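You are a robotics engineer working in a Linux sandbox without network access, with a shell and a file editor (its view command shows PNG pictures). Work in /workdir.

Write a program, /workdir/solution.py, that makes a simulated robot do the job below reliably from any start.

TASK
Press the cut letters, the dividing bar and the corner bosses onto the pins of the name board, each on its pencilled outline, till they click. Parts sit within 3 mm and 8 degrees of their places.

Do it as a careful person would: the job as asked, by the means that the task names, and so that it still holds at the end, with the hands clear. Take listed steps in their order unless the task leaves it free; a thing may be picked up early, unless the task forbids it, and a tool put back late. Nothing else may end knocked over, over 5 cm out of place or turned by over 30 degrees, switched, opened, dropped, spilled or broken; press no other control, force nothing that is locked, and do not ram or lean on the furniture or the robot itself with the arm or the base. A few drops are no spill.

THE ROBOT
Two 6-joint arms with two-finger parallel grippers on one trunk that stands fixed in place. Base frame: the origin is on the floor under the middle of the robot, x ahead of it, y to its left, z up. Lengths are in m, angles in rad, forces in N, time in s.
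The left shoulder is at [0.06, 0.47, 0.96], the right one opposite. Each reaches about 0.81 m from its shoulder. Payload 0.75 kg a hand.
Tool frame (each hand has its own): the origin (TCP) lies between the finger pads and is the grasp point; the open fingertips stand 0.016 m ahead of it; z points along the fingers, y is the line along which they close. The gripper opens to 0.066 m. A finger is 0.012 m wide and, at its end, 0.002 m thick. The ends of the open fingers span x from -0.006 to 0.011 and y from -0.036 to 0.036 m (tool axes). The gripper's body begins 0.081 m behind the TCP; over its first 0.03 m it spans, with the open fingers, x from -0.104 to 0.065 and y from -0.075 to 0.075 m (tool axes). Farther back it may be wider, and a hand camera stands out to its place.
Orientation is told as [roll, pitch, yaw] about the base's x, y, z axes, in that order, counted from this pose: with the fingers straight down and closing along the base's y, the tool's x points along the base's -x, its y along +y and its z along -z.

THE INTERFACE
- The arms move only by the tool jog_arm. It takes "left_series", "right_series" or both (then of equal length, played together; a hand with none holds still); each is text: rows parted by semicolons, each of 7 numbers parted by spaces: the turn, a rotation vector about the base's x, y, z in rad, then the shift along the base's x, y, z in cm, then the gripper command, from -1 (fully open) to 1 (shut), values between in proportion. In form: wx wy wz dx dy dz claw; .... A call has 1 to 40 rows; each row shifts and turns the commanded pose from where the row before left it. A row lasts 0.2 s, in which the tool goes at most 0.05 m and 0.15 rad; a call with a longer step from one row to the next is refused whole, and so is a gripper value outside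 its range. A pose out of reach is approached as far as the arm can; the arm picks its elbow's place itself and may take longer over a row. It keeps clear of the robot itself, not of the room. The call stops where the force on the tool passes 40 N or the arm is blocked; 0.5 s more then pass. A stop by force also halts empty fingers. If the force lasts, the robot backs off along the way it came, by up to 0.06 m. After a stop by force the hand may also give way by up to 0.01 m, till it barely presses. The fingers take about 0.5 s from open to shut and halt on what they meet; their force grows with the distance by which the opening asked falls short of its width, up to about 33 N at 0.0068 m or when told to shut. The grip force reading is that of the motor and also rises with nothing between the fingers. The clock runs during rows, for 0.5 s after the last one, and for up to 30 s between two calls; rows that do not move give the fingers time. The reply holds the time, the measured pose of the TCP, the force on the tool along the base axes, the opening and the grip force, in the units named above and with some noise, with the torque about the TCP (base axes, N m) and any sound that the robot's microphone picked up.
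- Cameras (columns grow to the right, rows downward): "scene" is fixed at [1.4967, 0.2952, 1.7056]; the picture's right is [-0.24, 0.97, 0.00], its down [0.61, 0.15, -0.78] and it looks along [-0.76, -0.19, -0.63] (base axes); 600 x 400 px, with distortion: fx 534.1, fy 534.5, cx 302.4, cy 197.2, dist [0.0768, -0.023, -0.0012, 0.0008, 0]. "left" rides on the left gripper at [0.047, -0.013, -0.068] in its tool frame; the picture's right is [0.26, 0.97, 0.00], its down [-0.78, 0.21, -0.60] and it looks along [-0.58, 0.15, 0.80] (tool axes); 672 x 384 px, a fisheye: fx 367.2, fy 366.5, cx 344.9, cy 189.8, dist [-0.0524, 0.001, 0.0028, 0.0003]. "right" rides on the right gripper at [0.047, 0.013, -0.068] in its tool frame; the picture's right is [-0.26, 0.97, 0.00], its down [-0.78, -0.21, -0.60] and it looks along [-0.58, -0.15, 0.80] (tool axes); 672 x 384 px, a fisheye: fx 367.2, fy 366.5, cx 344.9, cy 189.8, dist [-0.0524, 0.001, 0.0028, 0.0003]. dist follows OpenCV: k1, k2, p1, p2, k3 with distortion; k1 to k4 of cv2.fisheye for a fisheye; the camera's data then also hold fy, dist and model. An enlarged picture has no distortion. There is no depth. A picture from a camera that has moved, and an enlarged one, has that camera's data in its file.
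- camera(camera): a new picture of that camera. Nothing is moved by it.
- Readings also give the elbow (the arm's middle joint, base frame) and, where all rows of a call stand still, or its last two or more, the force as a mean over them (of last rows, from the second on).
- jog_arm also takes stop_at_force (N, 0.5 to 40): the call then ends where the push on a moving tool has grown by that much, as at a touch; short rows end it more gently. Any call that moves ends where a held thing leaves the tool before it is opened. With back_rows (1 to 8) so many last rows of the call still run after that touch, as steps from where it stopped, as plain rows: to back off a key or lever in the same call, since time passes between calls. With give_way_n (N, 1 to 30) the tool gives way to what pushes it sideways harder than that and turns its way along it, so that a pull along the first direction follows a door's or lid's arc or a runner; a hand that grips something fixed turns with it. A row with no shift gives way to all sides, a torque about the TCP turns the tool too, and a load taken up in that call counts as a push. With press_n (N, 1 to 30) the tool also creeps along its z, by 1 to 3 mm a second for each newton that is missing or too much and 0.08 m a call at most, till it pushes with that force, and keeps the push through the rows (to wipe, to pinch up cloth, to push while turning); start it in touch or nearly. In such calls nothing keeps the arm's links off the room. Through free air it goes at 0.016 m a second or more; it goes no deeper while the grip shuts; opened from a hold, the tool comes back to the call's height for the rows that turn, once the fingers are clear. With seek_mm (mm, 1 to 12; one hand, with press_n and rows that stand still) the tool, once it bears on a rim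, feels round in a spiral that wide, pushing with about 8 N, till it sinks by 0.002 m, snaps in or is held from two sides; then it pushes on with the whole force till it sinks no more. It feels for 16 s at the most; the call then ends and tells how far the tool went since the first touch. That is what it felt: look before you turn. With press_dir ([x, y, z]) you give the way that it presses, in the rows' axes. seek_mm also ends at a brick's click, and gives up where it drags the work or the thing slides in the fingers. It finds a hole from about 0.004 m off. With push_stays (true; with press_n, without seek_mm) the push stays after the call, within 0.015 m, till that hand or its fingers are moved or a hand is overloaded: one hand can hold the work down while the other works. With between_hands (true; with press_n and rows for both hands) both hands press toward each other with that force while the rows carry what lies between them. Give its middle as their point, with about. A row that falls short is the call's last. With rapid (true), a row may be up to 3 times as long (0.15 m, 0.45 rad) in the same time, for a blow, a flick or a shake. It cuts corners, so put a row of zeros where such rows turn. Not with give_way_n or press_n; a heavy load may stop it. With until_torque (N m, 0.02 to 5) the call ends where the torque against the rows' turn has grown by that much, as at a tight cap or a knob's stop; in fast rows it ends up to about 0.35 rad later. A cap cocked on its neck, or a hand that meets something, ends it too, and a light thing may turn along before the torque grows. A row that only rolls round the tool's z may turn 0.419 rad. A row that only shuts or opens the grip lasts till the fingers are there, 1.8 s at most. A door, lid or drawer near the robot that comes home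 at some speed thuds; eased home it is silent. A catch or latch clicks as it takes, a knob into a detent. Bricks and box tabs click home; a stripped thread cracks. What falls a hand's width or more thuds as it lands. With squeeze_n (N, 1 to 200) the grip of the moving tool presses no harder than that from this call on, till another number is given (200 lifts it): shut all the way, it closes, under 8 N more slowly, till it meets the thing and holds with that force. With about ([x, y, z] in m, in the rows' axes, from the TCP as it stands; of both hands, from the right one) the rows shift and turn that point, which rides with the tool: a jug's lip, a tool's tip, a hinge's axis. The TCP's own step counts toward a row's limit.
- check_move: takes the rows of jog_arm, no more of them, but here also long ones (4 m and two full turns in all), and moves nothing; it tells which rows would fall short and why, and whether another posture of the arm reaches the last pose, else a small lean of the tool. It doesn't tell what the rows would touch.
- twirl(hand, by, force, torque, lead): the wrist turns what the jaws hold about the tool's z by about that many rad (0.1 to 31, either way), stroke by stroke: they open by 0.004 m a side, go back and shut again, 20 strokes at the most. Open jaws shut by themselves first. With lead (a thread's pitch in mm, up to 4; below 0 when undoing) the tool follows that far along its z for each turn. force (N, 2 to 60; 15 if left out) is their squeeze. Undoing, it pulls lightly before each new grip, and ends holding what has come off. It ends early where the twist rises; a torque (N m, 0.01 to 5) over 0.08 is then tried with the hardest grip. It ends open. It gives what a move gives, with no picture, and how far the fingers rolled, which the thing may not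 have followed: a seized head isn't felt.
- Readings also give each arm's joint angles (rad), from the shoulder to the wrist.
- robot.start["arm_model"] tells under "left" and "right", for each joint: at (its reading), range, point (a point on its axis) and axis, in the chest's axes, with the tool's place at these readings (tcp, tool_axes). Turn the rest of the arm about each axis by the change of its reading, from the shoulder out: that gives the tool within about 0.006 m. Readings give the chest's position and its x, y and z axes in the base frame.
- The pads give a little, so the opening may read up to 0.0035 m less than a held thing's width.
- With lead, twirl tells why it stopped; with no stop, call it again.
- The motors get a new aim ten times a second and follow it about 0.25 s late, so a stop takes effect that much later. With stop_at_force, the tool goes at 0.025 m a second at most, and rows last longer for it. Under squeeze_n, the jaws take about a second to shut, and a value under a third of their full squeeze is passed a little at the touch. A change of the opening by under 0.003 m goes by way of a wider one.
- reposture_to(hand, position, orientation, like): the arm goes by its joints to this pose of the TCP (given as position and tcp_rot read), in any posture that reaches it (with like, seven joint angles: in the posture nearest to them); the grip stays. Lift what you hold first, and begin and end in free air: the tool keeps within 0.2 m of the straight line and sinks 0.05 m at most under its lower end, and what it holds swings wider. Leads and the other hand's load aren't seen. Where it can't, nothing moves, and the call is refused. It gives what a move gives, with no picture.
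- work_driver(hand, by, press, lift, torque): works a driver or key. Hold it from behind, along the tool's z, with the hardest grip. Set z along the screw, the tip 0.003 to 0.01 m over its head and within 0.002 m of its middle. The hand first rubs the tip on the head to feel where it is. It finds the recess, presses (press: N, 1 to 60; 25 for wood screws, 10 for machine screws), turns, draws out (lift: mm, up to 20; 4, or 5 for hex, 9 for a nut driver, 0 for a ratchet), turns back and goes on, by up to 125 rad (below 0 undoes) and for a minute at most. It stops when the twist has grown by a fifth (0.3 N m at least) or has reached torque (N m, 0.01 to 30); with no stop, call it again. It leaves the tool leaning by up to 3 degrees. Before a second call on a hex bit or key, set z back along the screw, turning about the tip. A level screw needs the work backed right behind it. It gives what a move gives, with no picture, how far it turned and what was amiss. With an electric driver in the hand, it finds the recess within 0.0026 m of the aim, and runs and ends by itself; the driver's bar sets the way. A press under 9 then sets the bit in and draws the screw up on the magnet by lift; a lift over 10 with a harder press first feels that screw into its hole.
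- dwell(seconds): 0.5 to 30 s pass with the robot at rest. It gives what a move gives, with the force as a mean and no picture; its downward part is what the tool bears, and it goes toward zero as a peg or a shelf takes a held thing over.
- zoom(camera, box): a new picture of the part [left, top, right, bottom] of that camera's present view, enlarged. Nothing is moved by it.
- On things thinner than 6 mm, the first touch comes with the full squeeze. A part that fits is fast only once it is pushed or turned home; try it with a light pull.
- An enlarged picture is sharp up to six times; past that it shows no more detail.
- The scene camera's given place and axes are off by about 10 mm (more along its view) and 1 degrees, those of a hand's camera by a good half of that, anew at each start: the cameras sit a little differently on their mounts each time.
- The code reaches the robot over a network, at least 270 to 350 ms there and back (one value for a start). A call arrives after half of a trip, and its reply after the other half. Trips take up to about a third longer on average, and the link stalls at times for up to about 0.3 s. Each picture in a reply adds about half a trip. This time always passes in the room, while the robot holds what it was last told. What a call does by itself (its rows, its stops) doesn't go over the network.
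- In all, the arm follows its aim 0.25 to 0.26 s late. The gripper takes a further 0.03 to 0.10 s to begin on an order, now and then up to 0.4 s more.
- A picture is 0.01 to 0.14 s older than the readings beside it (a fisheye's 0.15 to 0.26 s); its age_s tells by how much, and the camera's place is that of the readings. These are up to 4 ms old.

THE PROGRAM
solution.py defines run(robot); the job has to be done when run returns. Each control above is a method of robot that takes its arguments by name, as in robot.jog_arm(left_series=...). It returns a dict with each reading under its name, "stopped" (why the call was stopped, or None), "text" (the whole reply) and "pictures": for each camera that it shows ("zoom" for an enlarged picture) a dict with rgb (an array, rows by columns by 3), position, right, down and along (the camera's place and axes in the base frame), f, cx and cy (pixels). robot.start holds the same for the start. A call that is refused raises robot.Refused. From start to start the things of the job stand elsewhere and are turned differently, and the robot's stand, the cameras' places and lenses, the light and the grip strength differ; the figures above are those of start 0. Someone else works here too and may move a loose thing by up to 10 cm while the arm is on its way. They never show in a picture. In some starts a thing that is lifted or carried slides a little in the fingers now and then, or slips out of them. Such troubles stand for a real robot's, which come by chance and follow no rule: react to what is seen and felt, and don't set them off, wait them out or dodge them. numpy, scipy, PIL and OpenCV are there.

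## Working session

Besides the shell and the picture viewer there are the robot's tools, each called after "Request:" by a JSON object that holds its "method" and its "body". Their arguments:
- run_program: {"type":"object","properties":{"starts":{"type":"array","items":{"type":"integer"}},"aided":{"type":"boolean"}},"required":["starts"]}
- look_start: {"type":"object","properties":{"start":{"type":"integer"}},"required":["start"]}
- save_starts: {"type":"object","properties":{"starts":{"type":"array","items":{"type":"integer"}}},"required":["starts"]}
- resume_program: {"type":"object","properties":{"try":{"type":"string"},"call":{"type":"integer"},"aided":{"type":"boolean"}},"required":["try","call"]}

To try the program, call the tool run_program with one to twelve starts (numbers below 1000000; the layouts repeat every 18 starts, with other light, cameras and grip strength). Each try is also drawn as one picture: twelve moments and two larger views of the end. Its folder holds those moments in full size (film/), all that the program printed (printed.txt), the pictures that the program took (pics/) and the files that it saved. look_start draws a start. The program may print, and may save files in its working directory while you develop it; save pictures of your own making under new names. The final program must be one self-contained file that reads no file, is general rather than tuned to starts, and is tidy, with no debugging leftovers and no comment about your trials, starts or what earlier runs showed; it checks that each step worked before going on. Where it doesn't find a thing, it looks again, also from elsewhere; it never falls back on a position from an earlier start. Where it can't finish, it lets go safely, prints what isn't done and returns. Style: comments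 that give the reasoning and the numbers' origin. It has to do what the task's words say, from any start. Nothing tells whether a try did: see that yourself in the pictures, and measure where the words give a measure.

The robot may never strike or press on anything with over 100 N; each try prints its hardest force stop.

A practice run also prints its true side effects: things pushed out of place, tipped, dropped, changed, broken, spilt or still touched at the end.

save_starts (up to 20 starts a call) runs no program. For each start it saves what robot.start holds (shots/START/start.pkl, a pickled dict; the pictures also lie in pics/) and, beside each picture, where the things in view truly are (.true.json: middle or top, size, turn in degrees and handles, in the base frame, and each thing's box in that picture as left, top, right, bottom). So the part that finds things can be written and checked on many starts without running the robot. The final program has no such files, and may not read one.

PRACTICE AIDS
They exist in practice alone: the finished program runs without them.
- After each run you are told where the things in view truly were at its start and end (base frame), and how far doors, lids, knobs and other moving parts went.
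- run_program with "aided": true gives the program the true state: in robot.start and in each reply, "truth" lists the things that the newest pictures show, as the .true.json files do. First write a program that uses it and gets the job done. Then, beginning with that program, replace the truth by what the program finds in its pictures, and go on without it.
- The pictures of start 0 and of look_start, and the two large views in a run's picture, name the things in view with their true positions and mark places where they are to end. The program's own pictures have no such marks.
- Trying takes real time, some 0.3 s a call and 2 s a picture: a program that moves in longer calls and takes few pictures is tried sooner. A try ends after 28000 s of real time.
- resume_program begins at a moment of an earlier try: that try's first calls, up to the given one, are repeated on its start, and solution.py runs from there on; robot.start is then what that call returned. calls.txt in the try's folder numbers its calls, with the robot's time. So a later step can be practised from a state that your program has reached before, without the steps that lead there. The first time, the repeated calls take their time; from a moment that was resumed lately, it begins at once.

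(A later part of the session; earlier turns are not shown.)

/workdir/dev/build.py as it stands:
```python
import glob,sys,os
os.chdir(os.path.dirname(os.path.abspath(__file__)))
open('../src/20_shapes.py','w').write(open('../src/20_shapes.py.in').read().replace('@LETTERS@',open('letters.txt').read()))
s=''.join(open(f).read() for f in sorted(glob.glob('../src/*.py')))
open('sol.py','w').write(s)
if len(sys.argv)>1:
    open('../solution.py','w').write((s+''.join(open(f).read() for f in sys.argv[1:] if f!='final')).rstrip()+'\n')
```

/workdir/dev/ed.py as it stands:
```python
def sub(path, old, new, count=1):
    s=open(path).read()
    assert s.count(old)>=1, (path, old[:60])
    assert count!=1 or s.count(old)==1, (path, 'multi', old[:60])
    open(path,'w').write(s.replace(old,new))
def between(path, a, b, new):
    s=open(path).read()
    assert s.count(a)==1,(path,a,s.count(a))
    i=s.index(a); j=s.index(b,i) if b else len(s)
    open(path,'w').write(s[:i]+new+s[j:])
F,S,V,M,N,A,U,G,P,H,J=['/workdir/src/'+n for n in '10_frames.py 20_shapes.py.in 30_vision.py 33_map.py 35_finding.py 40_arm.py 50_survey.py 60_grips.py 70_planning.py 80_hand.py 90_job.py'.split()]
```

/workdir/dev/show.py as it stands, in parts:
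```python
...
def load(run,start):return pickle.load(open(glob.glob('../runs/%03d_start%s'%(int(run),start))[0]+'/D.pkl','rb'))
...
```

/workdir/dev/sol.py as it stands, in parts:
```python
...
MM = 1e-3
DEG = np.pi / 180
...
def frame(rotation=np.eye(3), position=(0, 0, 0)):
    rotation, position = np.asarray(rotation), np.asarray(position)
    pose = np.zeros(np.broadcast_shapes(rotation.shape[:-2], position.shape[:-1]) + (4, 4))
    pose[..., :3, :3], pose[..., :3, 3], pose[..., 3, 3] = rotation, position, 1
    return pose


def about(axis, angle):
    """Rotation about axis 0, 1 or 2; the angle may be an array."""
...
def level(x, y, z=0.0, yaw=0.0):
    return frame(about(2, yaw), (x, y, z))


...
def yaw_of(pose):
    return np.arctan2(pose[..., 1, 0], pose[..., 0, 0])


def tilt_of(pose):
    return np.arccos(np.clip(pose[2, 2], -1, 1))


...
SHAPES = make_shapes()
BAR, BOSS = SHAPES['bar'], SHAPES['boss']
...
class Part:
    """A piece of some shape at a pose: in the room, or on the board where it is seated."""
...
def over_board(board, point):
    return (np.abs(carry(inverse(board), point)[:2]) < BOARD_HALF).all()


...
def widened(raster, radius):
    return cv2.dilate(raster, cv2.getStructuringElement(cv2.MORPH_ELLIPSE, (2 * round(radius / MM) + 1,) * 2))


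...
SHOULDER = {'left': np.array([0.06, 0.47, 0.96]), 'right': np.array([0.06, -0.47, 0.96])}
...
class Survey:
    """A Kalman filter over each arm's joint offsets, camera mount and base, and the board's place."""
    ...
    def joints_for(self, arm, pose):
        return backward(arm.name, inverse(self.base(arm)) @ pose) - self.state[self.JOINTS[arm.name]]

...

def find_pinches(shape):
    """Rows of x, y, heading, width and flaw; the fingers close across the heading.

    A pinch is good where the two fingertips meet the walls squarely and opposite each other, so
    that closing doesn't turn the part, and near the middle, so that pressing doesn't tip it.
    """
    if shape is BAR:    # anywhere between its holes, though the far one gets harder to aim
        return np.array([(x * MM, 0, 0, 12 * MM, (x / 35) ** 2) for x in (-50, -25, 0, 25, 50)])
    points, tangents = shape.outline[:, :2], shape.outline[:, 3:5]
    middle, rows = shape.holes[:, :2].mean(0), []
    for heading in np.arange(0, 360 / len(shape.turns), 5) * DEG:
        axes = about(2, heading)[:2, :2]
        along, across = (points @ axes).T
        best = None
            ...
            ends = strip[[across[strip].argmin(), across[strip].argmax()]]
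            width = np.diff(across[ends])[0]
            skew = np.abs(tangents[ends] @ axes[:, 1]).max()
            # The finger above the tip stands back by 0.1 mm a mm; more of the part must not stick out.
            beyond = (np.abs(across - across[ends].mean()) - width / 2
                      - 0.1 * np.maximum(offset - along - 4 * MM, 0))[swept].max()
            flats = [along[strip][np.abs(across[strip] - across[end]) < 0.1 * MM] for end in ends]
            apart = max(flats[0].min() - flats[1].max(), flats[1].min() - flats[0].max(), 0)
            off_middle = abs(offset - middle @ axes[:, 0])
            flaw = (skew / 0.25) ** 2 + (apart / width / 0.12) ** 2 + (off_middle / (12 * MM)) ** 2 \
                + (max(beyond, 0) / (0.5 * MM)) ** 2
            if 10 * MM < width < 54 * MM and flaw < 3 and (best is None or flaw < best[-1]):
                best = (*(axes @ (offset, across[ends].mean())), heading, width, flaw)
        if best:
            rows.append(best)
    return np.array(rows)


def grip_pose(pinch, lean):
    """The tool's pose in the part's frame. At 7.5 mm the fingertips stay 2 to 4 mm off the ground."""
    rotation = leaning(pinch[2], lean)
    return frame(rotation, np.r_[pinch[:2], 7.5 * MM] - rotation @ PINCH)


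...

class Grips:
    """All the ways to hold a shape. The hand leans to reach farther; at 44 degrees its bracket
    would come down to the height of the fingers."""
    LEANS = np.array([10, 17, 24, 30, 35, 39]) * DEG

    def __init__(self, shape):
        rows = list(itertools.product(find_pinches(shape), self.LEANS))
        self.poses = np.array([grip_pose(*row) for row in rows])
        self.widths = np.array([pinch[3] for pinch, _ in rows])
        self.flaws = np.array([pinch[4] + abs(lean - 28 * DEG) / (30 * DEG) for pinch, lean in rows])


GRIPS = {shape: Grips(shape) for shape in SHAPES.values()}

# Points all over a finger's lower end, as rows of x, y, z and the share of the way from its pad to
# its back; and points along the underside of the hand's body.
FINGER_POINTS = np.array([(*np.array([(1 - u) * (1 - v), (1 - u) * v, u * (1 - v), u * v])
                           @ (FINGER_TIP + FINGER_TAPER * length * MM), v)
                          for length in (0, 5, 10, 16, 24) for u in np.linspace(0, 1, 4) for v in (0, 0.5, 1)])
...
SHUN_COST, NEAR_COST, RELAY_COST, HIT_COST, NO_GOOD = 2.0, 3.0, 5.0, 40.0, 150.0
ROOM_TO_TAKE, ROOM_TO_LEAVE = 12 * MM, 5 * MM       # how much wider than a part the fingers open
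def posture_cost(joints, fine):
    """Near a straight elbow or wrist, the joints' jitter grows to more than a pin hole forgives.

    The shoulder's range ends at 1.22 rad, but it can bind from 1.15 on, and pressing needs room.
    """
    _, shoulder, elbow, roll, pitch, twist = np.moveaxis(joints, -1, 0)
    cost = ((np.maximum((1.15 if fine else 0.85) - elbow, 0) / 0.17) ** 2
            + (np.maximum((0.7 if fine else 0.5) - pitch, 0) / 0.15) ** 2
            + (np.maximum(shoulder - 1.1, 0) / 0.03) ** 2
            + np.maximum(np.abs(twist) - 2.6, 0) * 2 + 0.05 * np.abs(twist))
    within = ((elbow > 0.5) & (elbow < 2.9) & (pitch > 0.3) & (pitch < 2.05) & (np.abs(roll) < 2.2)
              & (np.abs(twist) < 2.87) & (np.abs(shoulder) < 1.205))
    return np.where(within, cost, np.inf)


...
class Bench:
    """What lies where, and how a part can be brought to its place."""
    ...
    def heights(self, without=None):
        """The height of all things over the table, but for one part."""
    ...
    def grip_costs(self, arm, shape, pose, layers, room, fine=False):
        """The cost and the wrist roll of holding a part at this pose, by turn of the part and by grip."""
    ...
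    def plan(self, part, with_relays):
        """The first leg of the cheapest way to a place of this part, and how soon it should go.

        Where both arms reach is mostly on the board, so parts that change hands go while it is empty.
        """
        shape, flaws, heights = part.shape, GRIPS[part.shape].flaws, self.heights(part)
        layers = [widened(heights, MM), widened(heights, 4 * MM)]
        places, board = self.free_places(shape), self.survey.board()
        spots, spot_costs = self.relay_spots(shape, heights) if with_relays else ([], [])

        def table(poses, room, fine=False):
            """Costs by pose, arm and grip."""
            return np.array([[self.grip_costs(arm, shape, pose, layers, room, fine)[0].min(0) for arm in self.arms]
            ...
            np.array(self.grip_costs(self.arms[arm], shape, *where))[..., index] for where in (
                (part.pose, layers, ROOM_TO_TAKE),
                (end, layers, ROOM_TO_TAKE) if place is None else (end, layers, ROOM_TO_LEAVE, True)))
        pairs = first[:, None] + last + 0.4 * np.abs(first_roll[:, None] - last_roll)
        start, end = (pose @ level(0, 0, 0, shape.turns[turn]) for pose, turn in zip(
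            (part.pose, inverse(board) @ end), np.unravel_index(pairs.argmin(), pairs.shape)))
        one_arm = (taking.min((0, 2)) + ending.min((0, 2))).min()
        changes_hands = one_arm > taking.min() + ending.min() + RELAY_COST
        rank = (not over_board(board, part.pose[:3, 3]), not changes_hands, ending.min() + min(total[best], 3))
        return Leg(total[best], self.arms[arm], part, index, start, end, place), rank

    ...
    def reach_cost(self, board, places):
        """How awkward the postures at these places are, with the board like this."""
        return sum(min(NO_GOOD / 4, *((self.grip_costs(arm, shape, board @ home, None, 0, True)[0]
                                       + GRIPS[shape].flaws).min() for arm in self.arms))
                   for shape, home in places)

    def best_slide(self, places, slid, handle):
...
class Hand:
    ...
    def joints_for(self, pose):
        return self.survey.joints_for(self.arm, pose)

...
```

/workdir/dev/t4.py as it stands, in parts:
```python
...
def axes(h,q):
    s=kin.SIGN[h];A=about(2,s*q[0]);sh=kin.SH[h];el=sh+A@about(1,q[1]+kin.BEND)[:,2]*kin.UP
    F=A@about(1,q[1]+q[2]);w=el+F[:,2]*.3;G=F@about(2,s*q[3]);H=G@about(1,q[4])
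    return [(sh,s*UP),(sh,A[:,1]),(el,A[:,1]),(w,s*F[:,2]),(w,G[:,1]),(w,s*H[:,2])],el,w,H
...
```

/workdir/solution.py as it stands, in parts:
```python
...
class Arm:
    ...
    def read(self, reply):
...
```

Request:
{"method": "run_program", "body": {"starts": [30]}}

```text
start 30: the program ran to its end; ended at 194 s after 84 calls; force stops 0; side effects: none; picture: runs/026_start30/film.png
truly, at the start (base frame, m): name board middle [0.443, 0.145, 0.75], turned -89.0 degrees; cut letter middle [0.394, -0.358, 0.746], turned 30.0 degrees; cut letter middle [0.556, 0.386, 0.746], turned -25.0 degrees; cut letter middle [0.577, -0.062, 0.746], turned -47.0 degrees; cut letter middle [0.332, -0.183, 0.746], turned 154.0 degrees; cut letter middle [0.416, -0.095, 0.746], turned 120.0 degrees; cut letter middle [0.469, 0.439, 0.746], turned -59.0 degrees; cut letter middle [0.366, 0.461, 0.746], turned 104.0 degrees; cut letter middle [0.434, 0.596, 0.746], turned 165.0 degrees; dividing bar middle [0.399, -0.251, 0.746], turned 1.0 degrees; corner boss middle [0.478, -0.316, 0.748], turned 73.0 degrees; corner boss middle [0.616, 0.002, 0.748], turned 84.0 degrees; corner boss middle [0.476, 0.368, 0.748], turned 150.0 degrees; corner boss middle [0.459, 0.523, 0.748], turned 8.0 degrees; clip jaw middle [0.57, 0.487, 0.754], turned to -0.0 degrees (shut 0.0, open 40.0); binder clip middle [0.575, 0.485, 0.748], turned 160.0 degrees
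truly, at the end (base frame, m): name board middle [0.443, 0.145, 0.75], turned -89.0 degrees; cut letter middle [0.395, -0.357, 0.746], turned 30.0 degrees; cut letter middle [0.556, 0.386, 0.746], turned -25.0 degrees; cut letter middle [0.577, -0.062, 0.746], turned -47.0 degrees; cut letter middle [0.332, -0.183, 0.746], turned 154.0 degrees; cut letter middle [0.416, -0.095, 0.746], turned 120.0 degrees; cut letter middle [0.469, 0.439, 0.746], turned -59.0 degrees; cut letter middle [0.366, 0.461, 0.746], turned 104.0 degrees; cut letter middle [0.434, 0.596, 0.746], turned 165.0 degrees; dividing bar middle [0.399, -0.251, 0.746], turned 1.0 degrees; corner boss middle [0.478, -0.316, 0.748], turned 73.0 degrees; corner boss middle [0.616, 0.002, 0.748], turned 84.0 degrees; corner boss middle [0.476, 0.368, 0.748], turned 150.0 degrees; corner boss middle [0.459, 0.523, 0.748], turned 8.0 degrees; paper weight middle [0.665, 0.165, 0.763], turned 90.0 degrees
truly, parts that move: clip jaw turns from 0 (shut) to 40 (open) degrees: -0 at the start, -0 to -0 on the way, -0 at the end
54 0.03271391621035595 [ 446.6 -171.1  804.3]
pinch 52.1 bracket 35.2 lean 53.9 [-4.3 -1.4  4.2]
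pinch 50.0 bracket 33.1 lean 53.9 [-4.6 -2.2  4.2]
pinch 47.2 bracket 30.5 lean 53.9 [-6.1 -1.5  4.6]
pinch 45.8 bracket 29.0 lean 53.9 [-5.4 -1.7  4.5]
pinch 43.9 bracket 27.1 lean 53.9 [-4.2 -1.9  3.8]
pinch 41.5 bracket 24.6 lean 53.9 [-5.9 -1.8  4.5]
pinch 40.1 bracket 23.1 lean 53.9 [-6.1 -1.   4.1]
pinch 38.0 bracket 21.0 lean 53.9 [-6.1 -2.1  4.1]
pinch 35.9 bracket 19.0 lean 53.9 [-5.7 -1.6  5.1]
pinch 35.1 bracket 17.5 lean 54.2 [-4.  -0.7  3.3]
pinch 33.4 bracket 15.6 lean 54.2 [-2.3 -0.8  3.5]
pinch 30.4 bracket 13.0 lean 54.1 [-4.  -0.9  4.3]
pinch 27.8 bracket 10.4 lean 54.1 [-5.5 -1.5  4.8]
pinch 26.1 bracket 8.7 lean 54.0 [-4.7 -1.8  4.9]
pinch 24.1 bracket 6.7 lean 54.1 [-5.1 -1.6  4.4]
pinch 21.8 bracket 4.5 lean 54.0 [-5.7 -2.5  4.2]
pinch 20.9 bracket 3.5 lean 54.1 [-3.2 -2.2  5.5]
pinch 20.5 bracket 2.8 lean 54.2 [-6.1 -3.8  9.1]
60 0.024314050859654567 [ 446.2 -181.6  803.1]
pinch 57.4 bracket 23.0 lean 60.3 [-3.6 -0.7 -1.7]
pinch 58.0 bracket 23.0 lean 60.4 [-2.2 -0.6 -0.7]
pinch 58.9 bracket 23.2 lean 60.6 [-3.4 -1.5  0.8]
pinch 60.1 bracket 23.6 lean 60.8 [-5.1 -1.4  2. ]
pinch 60.9 bracket 23.7 lean 61.0 [-2.4 -2.3  1.6]
pinch 61.4 bracket 23.8 lean 61.1 [-3.2 -1.8  4. ]
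pinch 59.3 bracket 22.0 lean 61.0 [-5.2 -2.1  4.1]
pinch 56.8 bracket 19.8 lean 60.9 [-4.8 -1.4  5.1]
pinch 55.3 bracket 18.3 lean 60.9 [-4.9 -1.1  4.7]
pinch 52.7 bracket 15.7 lean 60.9 [-5.8 -1.3  4.1]
pinch 51.0 bracket 14.1 lean 60.9 [-5.6 -1.5  5. ]
pinch 48.6 bracket 11.6 lean 60.9 [-4.6 -1.9  4.2]
pinch 48.3 bracket 11.1 lean 61.0 [-5.7 -2.   7.4]
pinch 49.0 bracket 11.3 lean 61.2 [-7.3 -1.9 10.4]
```

```bash
cd /workdir/dev; python3 - <<'E'
from ed import *
sub(G,'''def find_pinches(shape):
    """Rows of x, y, heading, width and flaw; the fingers close across the heading.

    A pinch is good where the two fingertips meet the walls squarely and opposite each other, so
    that closing doesn't turn the part, and near the middle, so that pressing doesn't tip it.
    """''','''def find_pinches(shape, short):
    """Rows of x, y, heading, width and flaw; the fingers close across the heading.

    A pinch is good where the two fingertips meet the walls squarely and opposite each other, so
    that closing doesn't turn the part, and near the middle, so that pressing doesn't tip it.
    With `short`, pinches about that far short of the middle are sought.
    """''')
sub(G,'''            off_middle = abs(offset - middle @ axes[:, 0])
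            flaw = (skew / 0.25) ** 2 + (apart / width / 0.12) ** 2 + (off_middle / (12 * MM)) ** 2 \\
                + (max(beyond, 0) / (0.5 * MM)) ** 2
''','''            off_middle = offset + short - middle @ axes[:, 0]
            flaw = ((skew / 0.25) ** 2 + (apart / width / 0.12) ** 2 + (off_middle / (12 * MM)) ** 2
                    + (max(beyond, 0) / (0.5 * MM)) ** 2)
''')
between(G,'class Grips:','GRIPS = ','''class Grips:
    """All the ways to hold a shape.

    The hand leans to reach farther. For the last 15 mm it also pinches the part's near end and
    leans till its bracket is 10 mm off the table; that is kept for when nothing else will do.
    """
    LEANS, STRETCHED = np.array([10, 17, 24, 30, 35, 39]) * DEG, np.array([39, 43, 46]) * DEG

    def __init__(self, shape):
        rows = [(pinch, lean, 0) for pinch in find_pinches(shape, 0) for lean in self.LEANS]
        rows += [(pinch, lean, 4) for pinch in find_pinches(shape, min(0.4 * shape.radius, 12 * MM))
                 for lean in self.STRETCHED]
        self.poses = np.array([grip_pose(pinch, lean) for pinch, lean, _ in rows])
        self.widths = np.array([pinch[3] for pinch, _, _ in rows])
        self.flaws = np.array([pinch[4] + abs(lean - 28 * DEG) / (30 * DEG) + more for pinch, lean, more in rows])


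''')
sub(P,"(np.abs(twist) < 2.87)","(np.abs(twist) < 2.95)")
sub(P,"np.maximum(np.abs(twist) - 2.6, 0) * 2","(np.maximum(np.abs(twist) - 2.55, 0) / 0.3) ** 2")
sub('p6.py',"            s0=","            if tilt_of(leg.grip)<140*DEG:x+='{LEAN%.0f}'%(180-tilt_of(leg.grip)/DEG)\n            s0=")
E
python3 build.py; python3 -c "
from sol import *
for s,g in GRIPS.items(): print(s.name,len(g.poses))
print(find_pinches(BOSS,3.8*MM)*1e3)"; (python3 p6.py "range(18,27)" > /tmp/a.txt & python3 p6.py "range(27,36)" > /tmp/b.txt; wait); cat /tmp/a.txt /tmp/b.txt | sed 's/{n[0-9]*}//g; s/{s1.0[0-9]}//g'
```

```text
aa 282
na 366
da 486
ni 300
la 570
ya 120
o 324
bar 45
boss 9
[[-3.          0.          0.         19.          4.44444444]]
18  r:ni>7B l:ni=1{tilt 8} SLIDE[-23.  12.] r:aa>8B l:aa=1{tilt 14} l:la=0 l:ya=1 l:o=2(e0.9){tilt 17} r:da=3(e1.0) l:na=6(e0.9){tilt 23} r:o>18B{LEAN43}{s1.15} l:o=4(e0.9)(S1.09){tilt 16} r:bar>9L l:bar=1 r:boss=0 l:boss=0 l:boss=1{s1.10} r:boss=1(e1.0) 11s
19  r:aa>6T r:ni>8T{tilt 3} r:da>9T{tilt 9} l:o=0 r:o>6T l:la=0 l:o=1 l:aa=1 l:ya>7T l:ya=0 l:na=2 SLIDE[-14.  30.] l:ni=3{s1.12} l:da=2(e1.0) r:bar>5T l:bar=0 l:boss=0 l:boss=0 l:boss=0 l:boss=22(e0.8)(S1.15){LEAN43}{s1.11}{sw1.11} 17s
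20  r:ni>6T r:aa>7T r:da>7T l:o=0 r:o=0 l:la=1 l:ya=1 l:aa=1 l:na=2 SLIDE[-14.  30.] l:da=3 l:ni=3 r:bar>5T l:bar=0 l:boss=0 l:boss=0 r:boss=0 l:boss=3(e0.9)(S1.08) 20s
21  l:la=0 l:o=0 l:ya=0 l:na=1 r:o>5T l:o=0 r:aa>6T l:aa=1 r:da=5(e0.9) l:ni=3 r:bar>5T l:bar=0 l:boss=0 l:boss=0 l:boss=0 r:boss=1(e1.0) 23s
22  r:ni>8B l:ni=1 SLIDE[-23.  12.] r:aa>8B l:aa=1{s1.10} r:da>11B l:da=5(e0.9) l:o=0 r:o>6T l:ya=1 l:o=1(e1.0){s1.10} SLIDE[  0. -24.] l:la>6T l:la=0 l:na>8T l:na=3(e1.0){tilt 5} r:bar>10L l:bar=2(e1.0) l:boss=0 r:boss=0 l:boss=0 r:boss=3(e0.9)(S1.09) 17s
23  r:aa>7B l:aa=1 r:ni>8B{s1.10} l:ni=1 l:o=0 r:o=6(e0.8)(S1.12) l:la=0 l:ya=1 l:na=2 r:da=3(e1.0) r:bar=8(e0.9)(S1.09){tilt 10} l:boss=0 r:boss=0 l:boss=0 r:boss=1 15s
24  r:ni>7B l:ni=1 SLIDE[-23.  12.] l:o=0 r:o=0 l:la=0 l:ya=1 r:aa>6T l:aa=1{s1.10} l:na=4(e0.9) r:da>8T{s1.10} l:da=2 r:bar>6T l:bar=0{s1.10} l:boss=0 r:boss=0{s1.10} l:boss=0{s1.10} r:boss=2(e1.0) 18s
25  r:o>6B l:o=0 SLIDE[-23. -12.] r:da>7B l:da=1 l:o=0 l:ya=0 l:na=1 r:aa=1 r:ni>8T r:ni=1 l:la=2(e1.0) r:bar=5(e0.8)(S1.11){tilt 3} l:boss=0{s1.10} l:boss=0 r:boss=0 r:boss=1 13s
26  r:aa>8B l:aa=1 SLIDE[-23. -12.] r:ni>9B{s1.12} l:ni=1 r:o=0 l:la=0 l:ya=1 l:o=1 l:na>7T l:na=2 r:da=4(e1.0) r:bar>8B l:bar=0 l:boss=0 r:boss=0 l:boss=0 r:boss=1(e1.0) 14s
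27  r:ni>7B l:ni=1 SLIDE[-23.  12.] r:aa>6T l:o=0 r:o>6B l:o=0 l:la=0 l:ya=1 l:aa=1 l:na=3 r:da>7T l:da=2 r:bar>6T{s1.10} l:bar=1{s1.10} l:boss=0 r:boss=0 l:boss=0{s1.10} r:boss=3(e0.9)(S1.08) 17s
28  r:aa>6T l:o=0 r:o=0 l:la=1 l:ya=1 l:aa=1 l:da=1{s1.11} l:na=1 l:ni>31T{LEAN43}{s1.18}{sw1.12} l:ni=2 r:bar>5T l:bar=0 l:boss=0 l:boss=0 r:boss=0 r:boss=2(e1.0) 16s
29  r:aa>8B{tilt 17} l:aa=1{s1.10} SLIDE[-23. -23.] r:ni>8B l:ni=1 l:la=0 l:o=1 r:o=1{tilt 9} l:na=2 l:ya>7T l:ya=1 r:da=6(e0.8)(S1.12) r:bar>9L l:bar=0 l:boss=0 r:boss=0 l:boss=0 r:boss=7(e0.9)(S1.10){s1.14} 12s
30  r:aa>6T l:la=0 l:o=0 r:o>5T l:o=0 l:ya=1 l:aa=1 l:na=1 r:da=3(e0.9) l:ni=3{s1.10} r:bar>5T l:bar=0 l:boss=0 l:boss=0 r:boss=0 r:boss=13{LEAN46}{s1.17}{sw1.10} 21s
31  r:aa>7B l:aa=1 SLIDE[-23. -23.] r:ni>7B l:ni=1 l:o=0 l:la=0 l:ya=1 r:da=1{tilt 6} l:na=2 r:o=4(e0.9)(S1.10){tilt 4} r:bar=6(e1.0){tilt 20} l:boss=0 r:boss=0 l:boss=0 r:boss=1 9s
32  r:ni>7T r:o=0 l:la=0 l:na=1 l:o=1{tilt 5} l:ya=1 l:da=1 l:aa=2(e1.0){s1.11} l:ni=6{s1.14} r:bar>5T l:bar=0 l:boss=0 r:boss=0 l:boss=0 r:boss=1(e1.0) 16s
33  r:ni>9B{s1.11} l:ni=1 SLIDE[-23.  12.] r:aa>8B l:aa=2 r:o=0 l:la=0 l:ya>6T l:ya=0 l:o=2(e1.0) SLIDE[  0. -35.] r:da=6(e0.8)(S1.12) l:na>12T{s1.11} l:na=6(e0.8)(S1.13) r:bar>11B l:bar=3(e0.9)(S1.09) l:boss=0 r:boss=0 l:boss=1 r:boss=3(e0.9) 15s
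34  r:ni>7T r:aa>6T l:o=0 r:o>5T l:o=0 l:la=0 l:ya=1 l:aa=1 l:na=2 SLIDE[-14.  30.] l:da=2 l:ni=2 r:bar>5T l:bar=0 l:boss=0 l:boss=0 r:boss=0 l:boss=4(e0.9)(S1.10) 21s
35  r:aa>6T l:o=0 l:la=0 l:o=0 l:ya=0 l:aa=1 l:da=1 l:na=1 l:ni=9{s1.15} r:bar>5T l:bar=0{s1.10} l:boss=0 l:boss=0 r:boss=0 l:boss=1{s1.10} 18s
```

```bash
cd /workdir/dev; cat > p8.py <<'E'
import pickle,sys,time
from sol import *
np.set_printoptions(suppress=True,linewidth=200,precision=3)
class A:
    def __init__(s,n):s.name=n
import matplotlib
E
cat > p8.py <<'E'
import pickle,sys,time
from sol import *
np.set_printoptions(suppress=True,linewidth=200,precision=3)
class A:
    def __init__(s,n):s.name=n
sv=Survey(None);a=A('left')
# for each shape and turn: the greatest radius at which some grip has shoulder<1.15
for name,sh in SHAPES.items():
    out=[]
    for yaw in np.arange(0,360,15)*DEG:
        best=0
        for r in np.arange(.66,.76,.003):
            pose=level(.06+r,.47,.74,yaw)
            tools=(pose@frame(about(2,np.array(sh.turns))))[:,None]@GRIPS[sh].poses
            q=sv.joints_for(a,tools)
            if (np.isfinite(posture_cost(q,False))&(q[...,1]<1.15)).any():best=r
        out.append(round(best*1e3))
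    print(name,min(out),out)
E
python3 p8.py
```

```text
aa 0 [732, 732, 735, 735, 729, 708, 711, 732, 738, 732, 735, 732, 729, 726, 711, 690, 681, 663, 0, 663, 681, 690, 714, 729]
na 699 [732, 714, 699, 723, 732, 732, 732, 726, 708, 717, 729, 732, 729, 729, 729, 732, 729, 729, 732, 732, 729, 714, 732, 735]
da 699 [729, 729, 723, 699, 720, 735, 735, 729, 720, 723, 720, 735, 735, 732, 729, 726, 729, 729, 729, 729, 729, 726, 726, 732]
ni 687 [732, 735, 720, 693, 708, 711, 711, 705, 693, 687, 708, 720, 723, 726, 729, 726, 729, 735, 732, 732, 729, 735, 738, 738]
la 708 [729, 729, 729, 732, 729, 723, 723, 723, 723, 720, 708, 714, 717, 714, 717, 720, 720, 723, 723, 723, 720, 720, 714, 726]
ya 0 [732, 717, 699, 672, 0, 0, 0, 0, 672, 696, 711, 720, 720, 717, 735, 735, 726, 702, 669, 0, 690, 711, 726, 738]
o 720 [723, 723, 720, 723, 720, 723, 723, 723, 720, 723, 720, 723, 723, 723, 720, 723, 720, 723, 723, 723, 720, 723, 720, 723]
bar 0 [0, 759, 732, 690, 0, 0, 0, 0, 0, 690, 732, 759, 0, 759, 732, 690, 0, 0, 0, 0, 0, 690, 732, 759]
boss 723 [723, 723, 723, 723, 723, 723, 723, 723, 723, 723, 723, 723, 723, 723, 723, 723, 723, 723, 723, 723, 723, 723, 723, 723]
```

```bash
cd /workdir/dev; python3 - <<'E'
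from ed import *
sub(G,'''    LEANS, STRETCHED = np.array([10, 17, 24, 30, 35, 39]) * DEG, np.array([39, 43, 46]) * DEG
''','''    LEANS, STRETCHED = np.array([10, 17, 24, 30, 35, 39]) * DEG, np.array([39, 43, 46]) * DEG
''')
between(G,"        rows = [(pinch, lean, 0)","\n\nGRIPS = ",'''        rows = list(itertools.product(find_pinches(shape, 0), self.LEANS))
        self.plain = slice(len(rows))
        rows += itertools.product(find_pinches(shape, min(0.4 * shape.radius, 12 * MM)), self.STRETCHED)
        self.poses = np.array([grip_pose(*row) for row in rows])
        self.widths = np.array([pinch[3] for pinch, _ in rows])
        self.flaws = np.array([pinch[4] + abs(lean - 28 * DEG) / (30 * DEG) for pinch, lean in rows])
        self.flaws[self.plain.stop:] += 4
''')
sub(P,'''        return sum(min(NO_GOOD / 4, *((self.grip_costs(arm, shape, board @ home, None, 0, True)[0]
                                       + GRIPS[shape].flaws).min() for arm in self.arms))
                   for shape, home in places)
''','''        def cost(arm, shape, home):
            costs = self.grip_costs(arm, shape, board @ home, None, 0, True)[0] + GRIPS[shape].flaws
            return costs[:, GRIPS[shape].plain].min(initial=NO_GOOD / 4)

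        return sum(min(cost(arm, *place) for arm in self.arms) for place in places)
''')
sub(P,'''        Where both arms reach is mostly on the board, so parts that change hands go while it is empty.
''','''        Parts that lie far out or change hands go while the board is empty: the hand has to lean low
        over it for the first, and where both arms reach is mostly on it.
''')
sub(P,'''        rank = (not over_board(board, part.pose[:3, 3]), not changes_hands, ending.min() + min(total[best], 3))
''','''        rank = (not over_board(board, part.pose[:3, 3]), taking.min() < 2, not changes_hands,
                ending.min() + min(total[best], 3))
''')
E
python3 build.py; (python3 p6.py "range(18,27)" > /tmp/a.txt & python3 p6.py "range(27,36)" > /tmp/b.txt; wait); cat /tmp/a.txt /tmp/b.txt | sed 's/{n[0-9]*}//g; s/{s1.[01]0*[0-9]}//g; s/ [lr]:[a-z]*=[01]\b//g'; grep -o "^[0-9]*\|[lr]:[a-z]*[>=][^ ]*{s1.1[3-9]}" /tmp/a.txt /tmp/b.txt | cut -d: -f2- | tr '\n' ' '
```

```text
18  r:o=10{LEAN43} SLIDE[-23. -12.] r:ni>7B{tilt 8} r:aa>9B{tilt 17} r:da=2(e1.0) SLIDE[ 0. 35.] l:na=5(e1.0){tilt 23} l:o=3(e0.9){tilt 17} r:bar>9L r:boss=2(e1.0) 10s
19  r:aa>6T r:ni>8T{tilt 3} r:da>9T{tilt 9} r:o>6T l:ya>7T l:na=2 SLIDE[-14.  30.] l:ni=3 l:da=2(e1.0) SLIDE[-9. -7.] r:bar>5T SLIDE[  0. -46.] r:boss=12(e0.9)(S1.12){LEAN46} 19s
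20  r:ni>6T r:aa>7T r:da>7T l:na=2 SLIDE[-14.  30.] l:da=3 l:ni=3 r:bar>5T l:boss=3(e0.9)(S1.08) 23s
21  r:o>5T r:aa>6T r:da=5(e0.9) l:ni=3 r:bar>5T(e1.0) 25s
22  r:ni>8B SLIDE[-23.  12.] r:aa>8B r:da>11B l:da=5(e0.9) r:o>6T(e1.0) SLIDE[  0. -24.] l:la>6T l:na>8T l:na=3(e1.0){tilt 5} r:bar>10L l:bar=2(e1.0) r:boss=3(e0.9)(S1.09) 21s
23  r:aa>7B r:ni>8B r:o=6(e0.8)(S1.12) l:na=2 r:da=3(e1.0) r:bar=8(e0.9)(S1.09){tilt 10} 15s
24  r:ni>7B SLIDE[-23.  12.] r:aa>6T l:na=4(e0.9) r:da>8T l:da=2 r:bar>6T r:boss=2(e1.0) 19s
25  r:o>6B SLIDE[-23. -12.] r:da>7B r:ni>8T l:la=2(e1.0) r:bar=5(e0.8)(S1.11){tilt 3} 15s
26  r:aa>8B SLIDE[-23. -12.] r:ni>9B l:na>7T l:na=2 r:da=4(e1.0) r:bar>8B(e1.0) 15s
27  r:ni>7B SLIDE[-23.  12.] r:aa>6T r:o>6B l:na=3 r:da>7T l:da=2 r:bar>6T r:boss=3(e0.9)(S1.08) 19s
28  l:ni=25{LEAN43}{sw1.12} r:aa>6T r:bar>5T r:boss=2(e1.0) 15s
29  r:aa>8B{tilt 17} SLIDE[-23. -23.] r:ni>8B{tilt 9} l:na=2 l:ya>7T r:da=6(e0.8)(S1.12) r:bar>9L r:boss=7(e0.9)(S1.10) 14s
30  r:aa>6T r:o>5T r:da=3(e0.9) l:ni=3 r:bar>5T r:boss=12{jump 0.30}{LEAN46}{sw1.10} 23s
31  r:aa>7B SLIDE[-23. -23.] r:ni>7B{tilt 6} l:na=2 r:o=4(e0.9)(S1.10){tilt 4} r:bar=6(e1.0){tilt 20} 11s
32  r:ni>7T{tilt 5} l:aa=2(e1.0) l:ni=6 r:bar>5T(e1.0) 17s
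33  r:ni>9B SLIDE[-23.  12.] r:aa>8B l:aa=2 l:ya>6T l:o=2(e1.0) SLIDE[  0. -35.] r:da=6(e0.8)(S1.12) l:na>12T l:na=6(e0.8)(S1.13) r:bar>11B l:bar=3(e0.9)(S1.09) r:boss=3(e0.9) 15s
34  r:ni>7T r:aa>6T r:o>5T l:na=2 SLIDE[-14.  30.] l:da=2 l:ni=2 r:bar>5T l:boss=4(e0.9)(S1.10) 21s
35  r:aa>6T l:ni=9 r:bar>5T 19s
18 r:o=10{LEAN43}{s1.15} 19 20 21 22 23 24 25 26 27 28 l:ni=25{LEAN43}{s1.18} 29 r:boss=7(e0.9)(S1.10){s1.14} 30 31 32 l:ni=6{s1.14} 33 34 35 l:ni=9{s1.15} 
```

```bash
cd /workdir/dev; cat > p9.py <<'E'
import pickle,sys,time
from sol import *
np.set_printoptions(suppress=True,linewidth=200,precision=3)
class A:
    def __init__(s,n):s.name=n
tot=0
for n in range(18,36):
    B,F,H,_,top=pickle.load(open('maps/map%d.pkl'%n,'rb'))
    sv=Survey(None);sv.state[sv.BOARD]=*B[:3,3],yaw_of(B);b=Bench(sv,[A('left'),A('right')])
    b.loose=[Part(SHAPES[k],p) for k,p in F];b.clutter=np.float32(H);b.table_top=np.float32(top);o=''
    for part in b.loose:
        if part.shape is BOSS: continue
        h=b.heights(part);layers=[widened(h,MM),widened(h,4*MM)]
        c=np.array([min(b.grip_costs(a,part.shape,part.pose@level(0,0,0,y),None,ROOM_TO_TAKE)[0].min() for a in b.arms) for y in np.arange(24)*15*DEG])
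        if (c>8).any():o+=' %s %.2f/%.2f (r%.2f)'%(part.shape.name,(c>8).mean(),(c>100).mean(),min(np.linalg.norm((part.pose[:3,3]-s)[:2]) for s in SHOULDER.values()));tot+=(c>100).mean()
    print(n,o)
print(tot/18)
E
python3 p9.py
```

```text
18  aa 0.08/0.04 (r0.66)
19 
20  aa 0.12/0.12 (r0.68)
21 
22 
23 
24 
25  ni 0.08/0.08 (r0.71)
26 
27 
28  ni 0.17/0.17 (r0.72)
29 
30 
31  ya 0.04/0.00 (r0.61)
32 
33  ni 0.04/0.00 (r0.69)
34 
35  ni 0.12/0.04 (r0.71)
0.02546296296296296
```

```bash
cd /workdir/dev; python3 build.py x_debug.py; python3 -c "import ast;ast.parse(open('../solution.py').read())"
```

```text
(no output)
```

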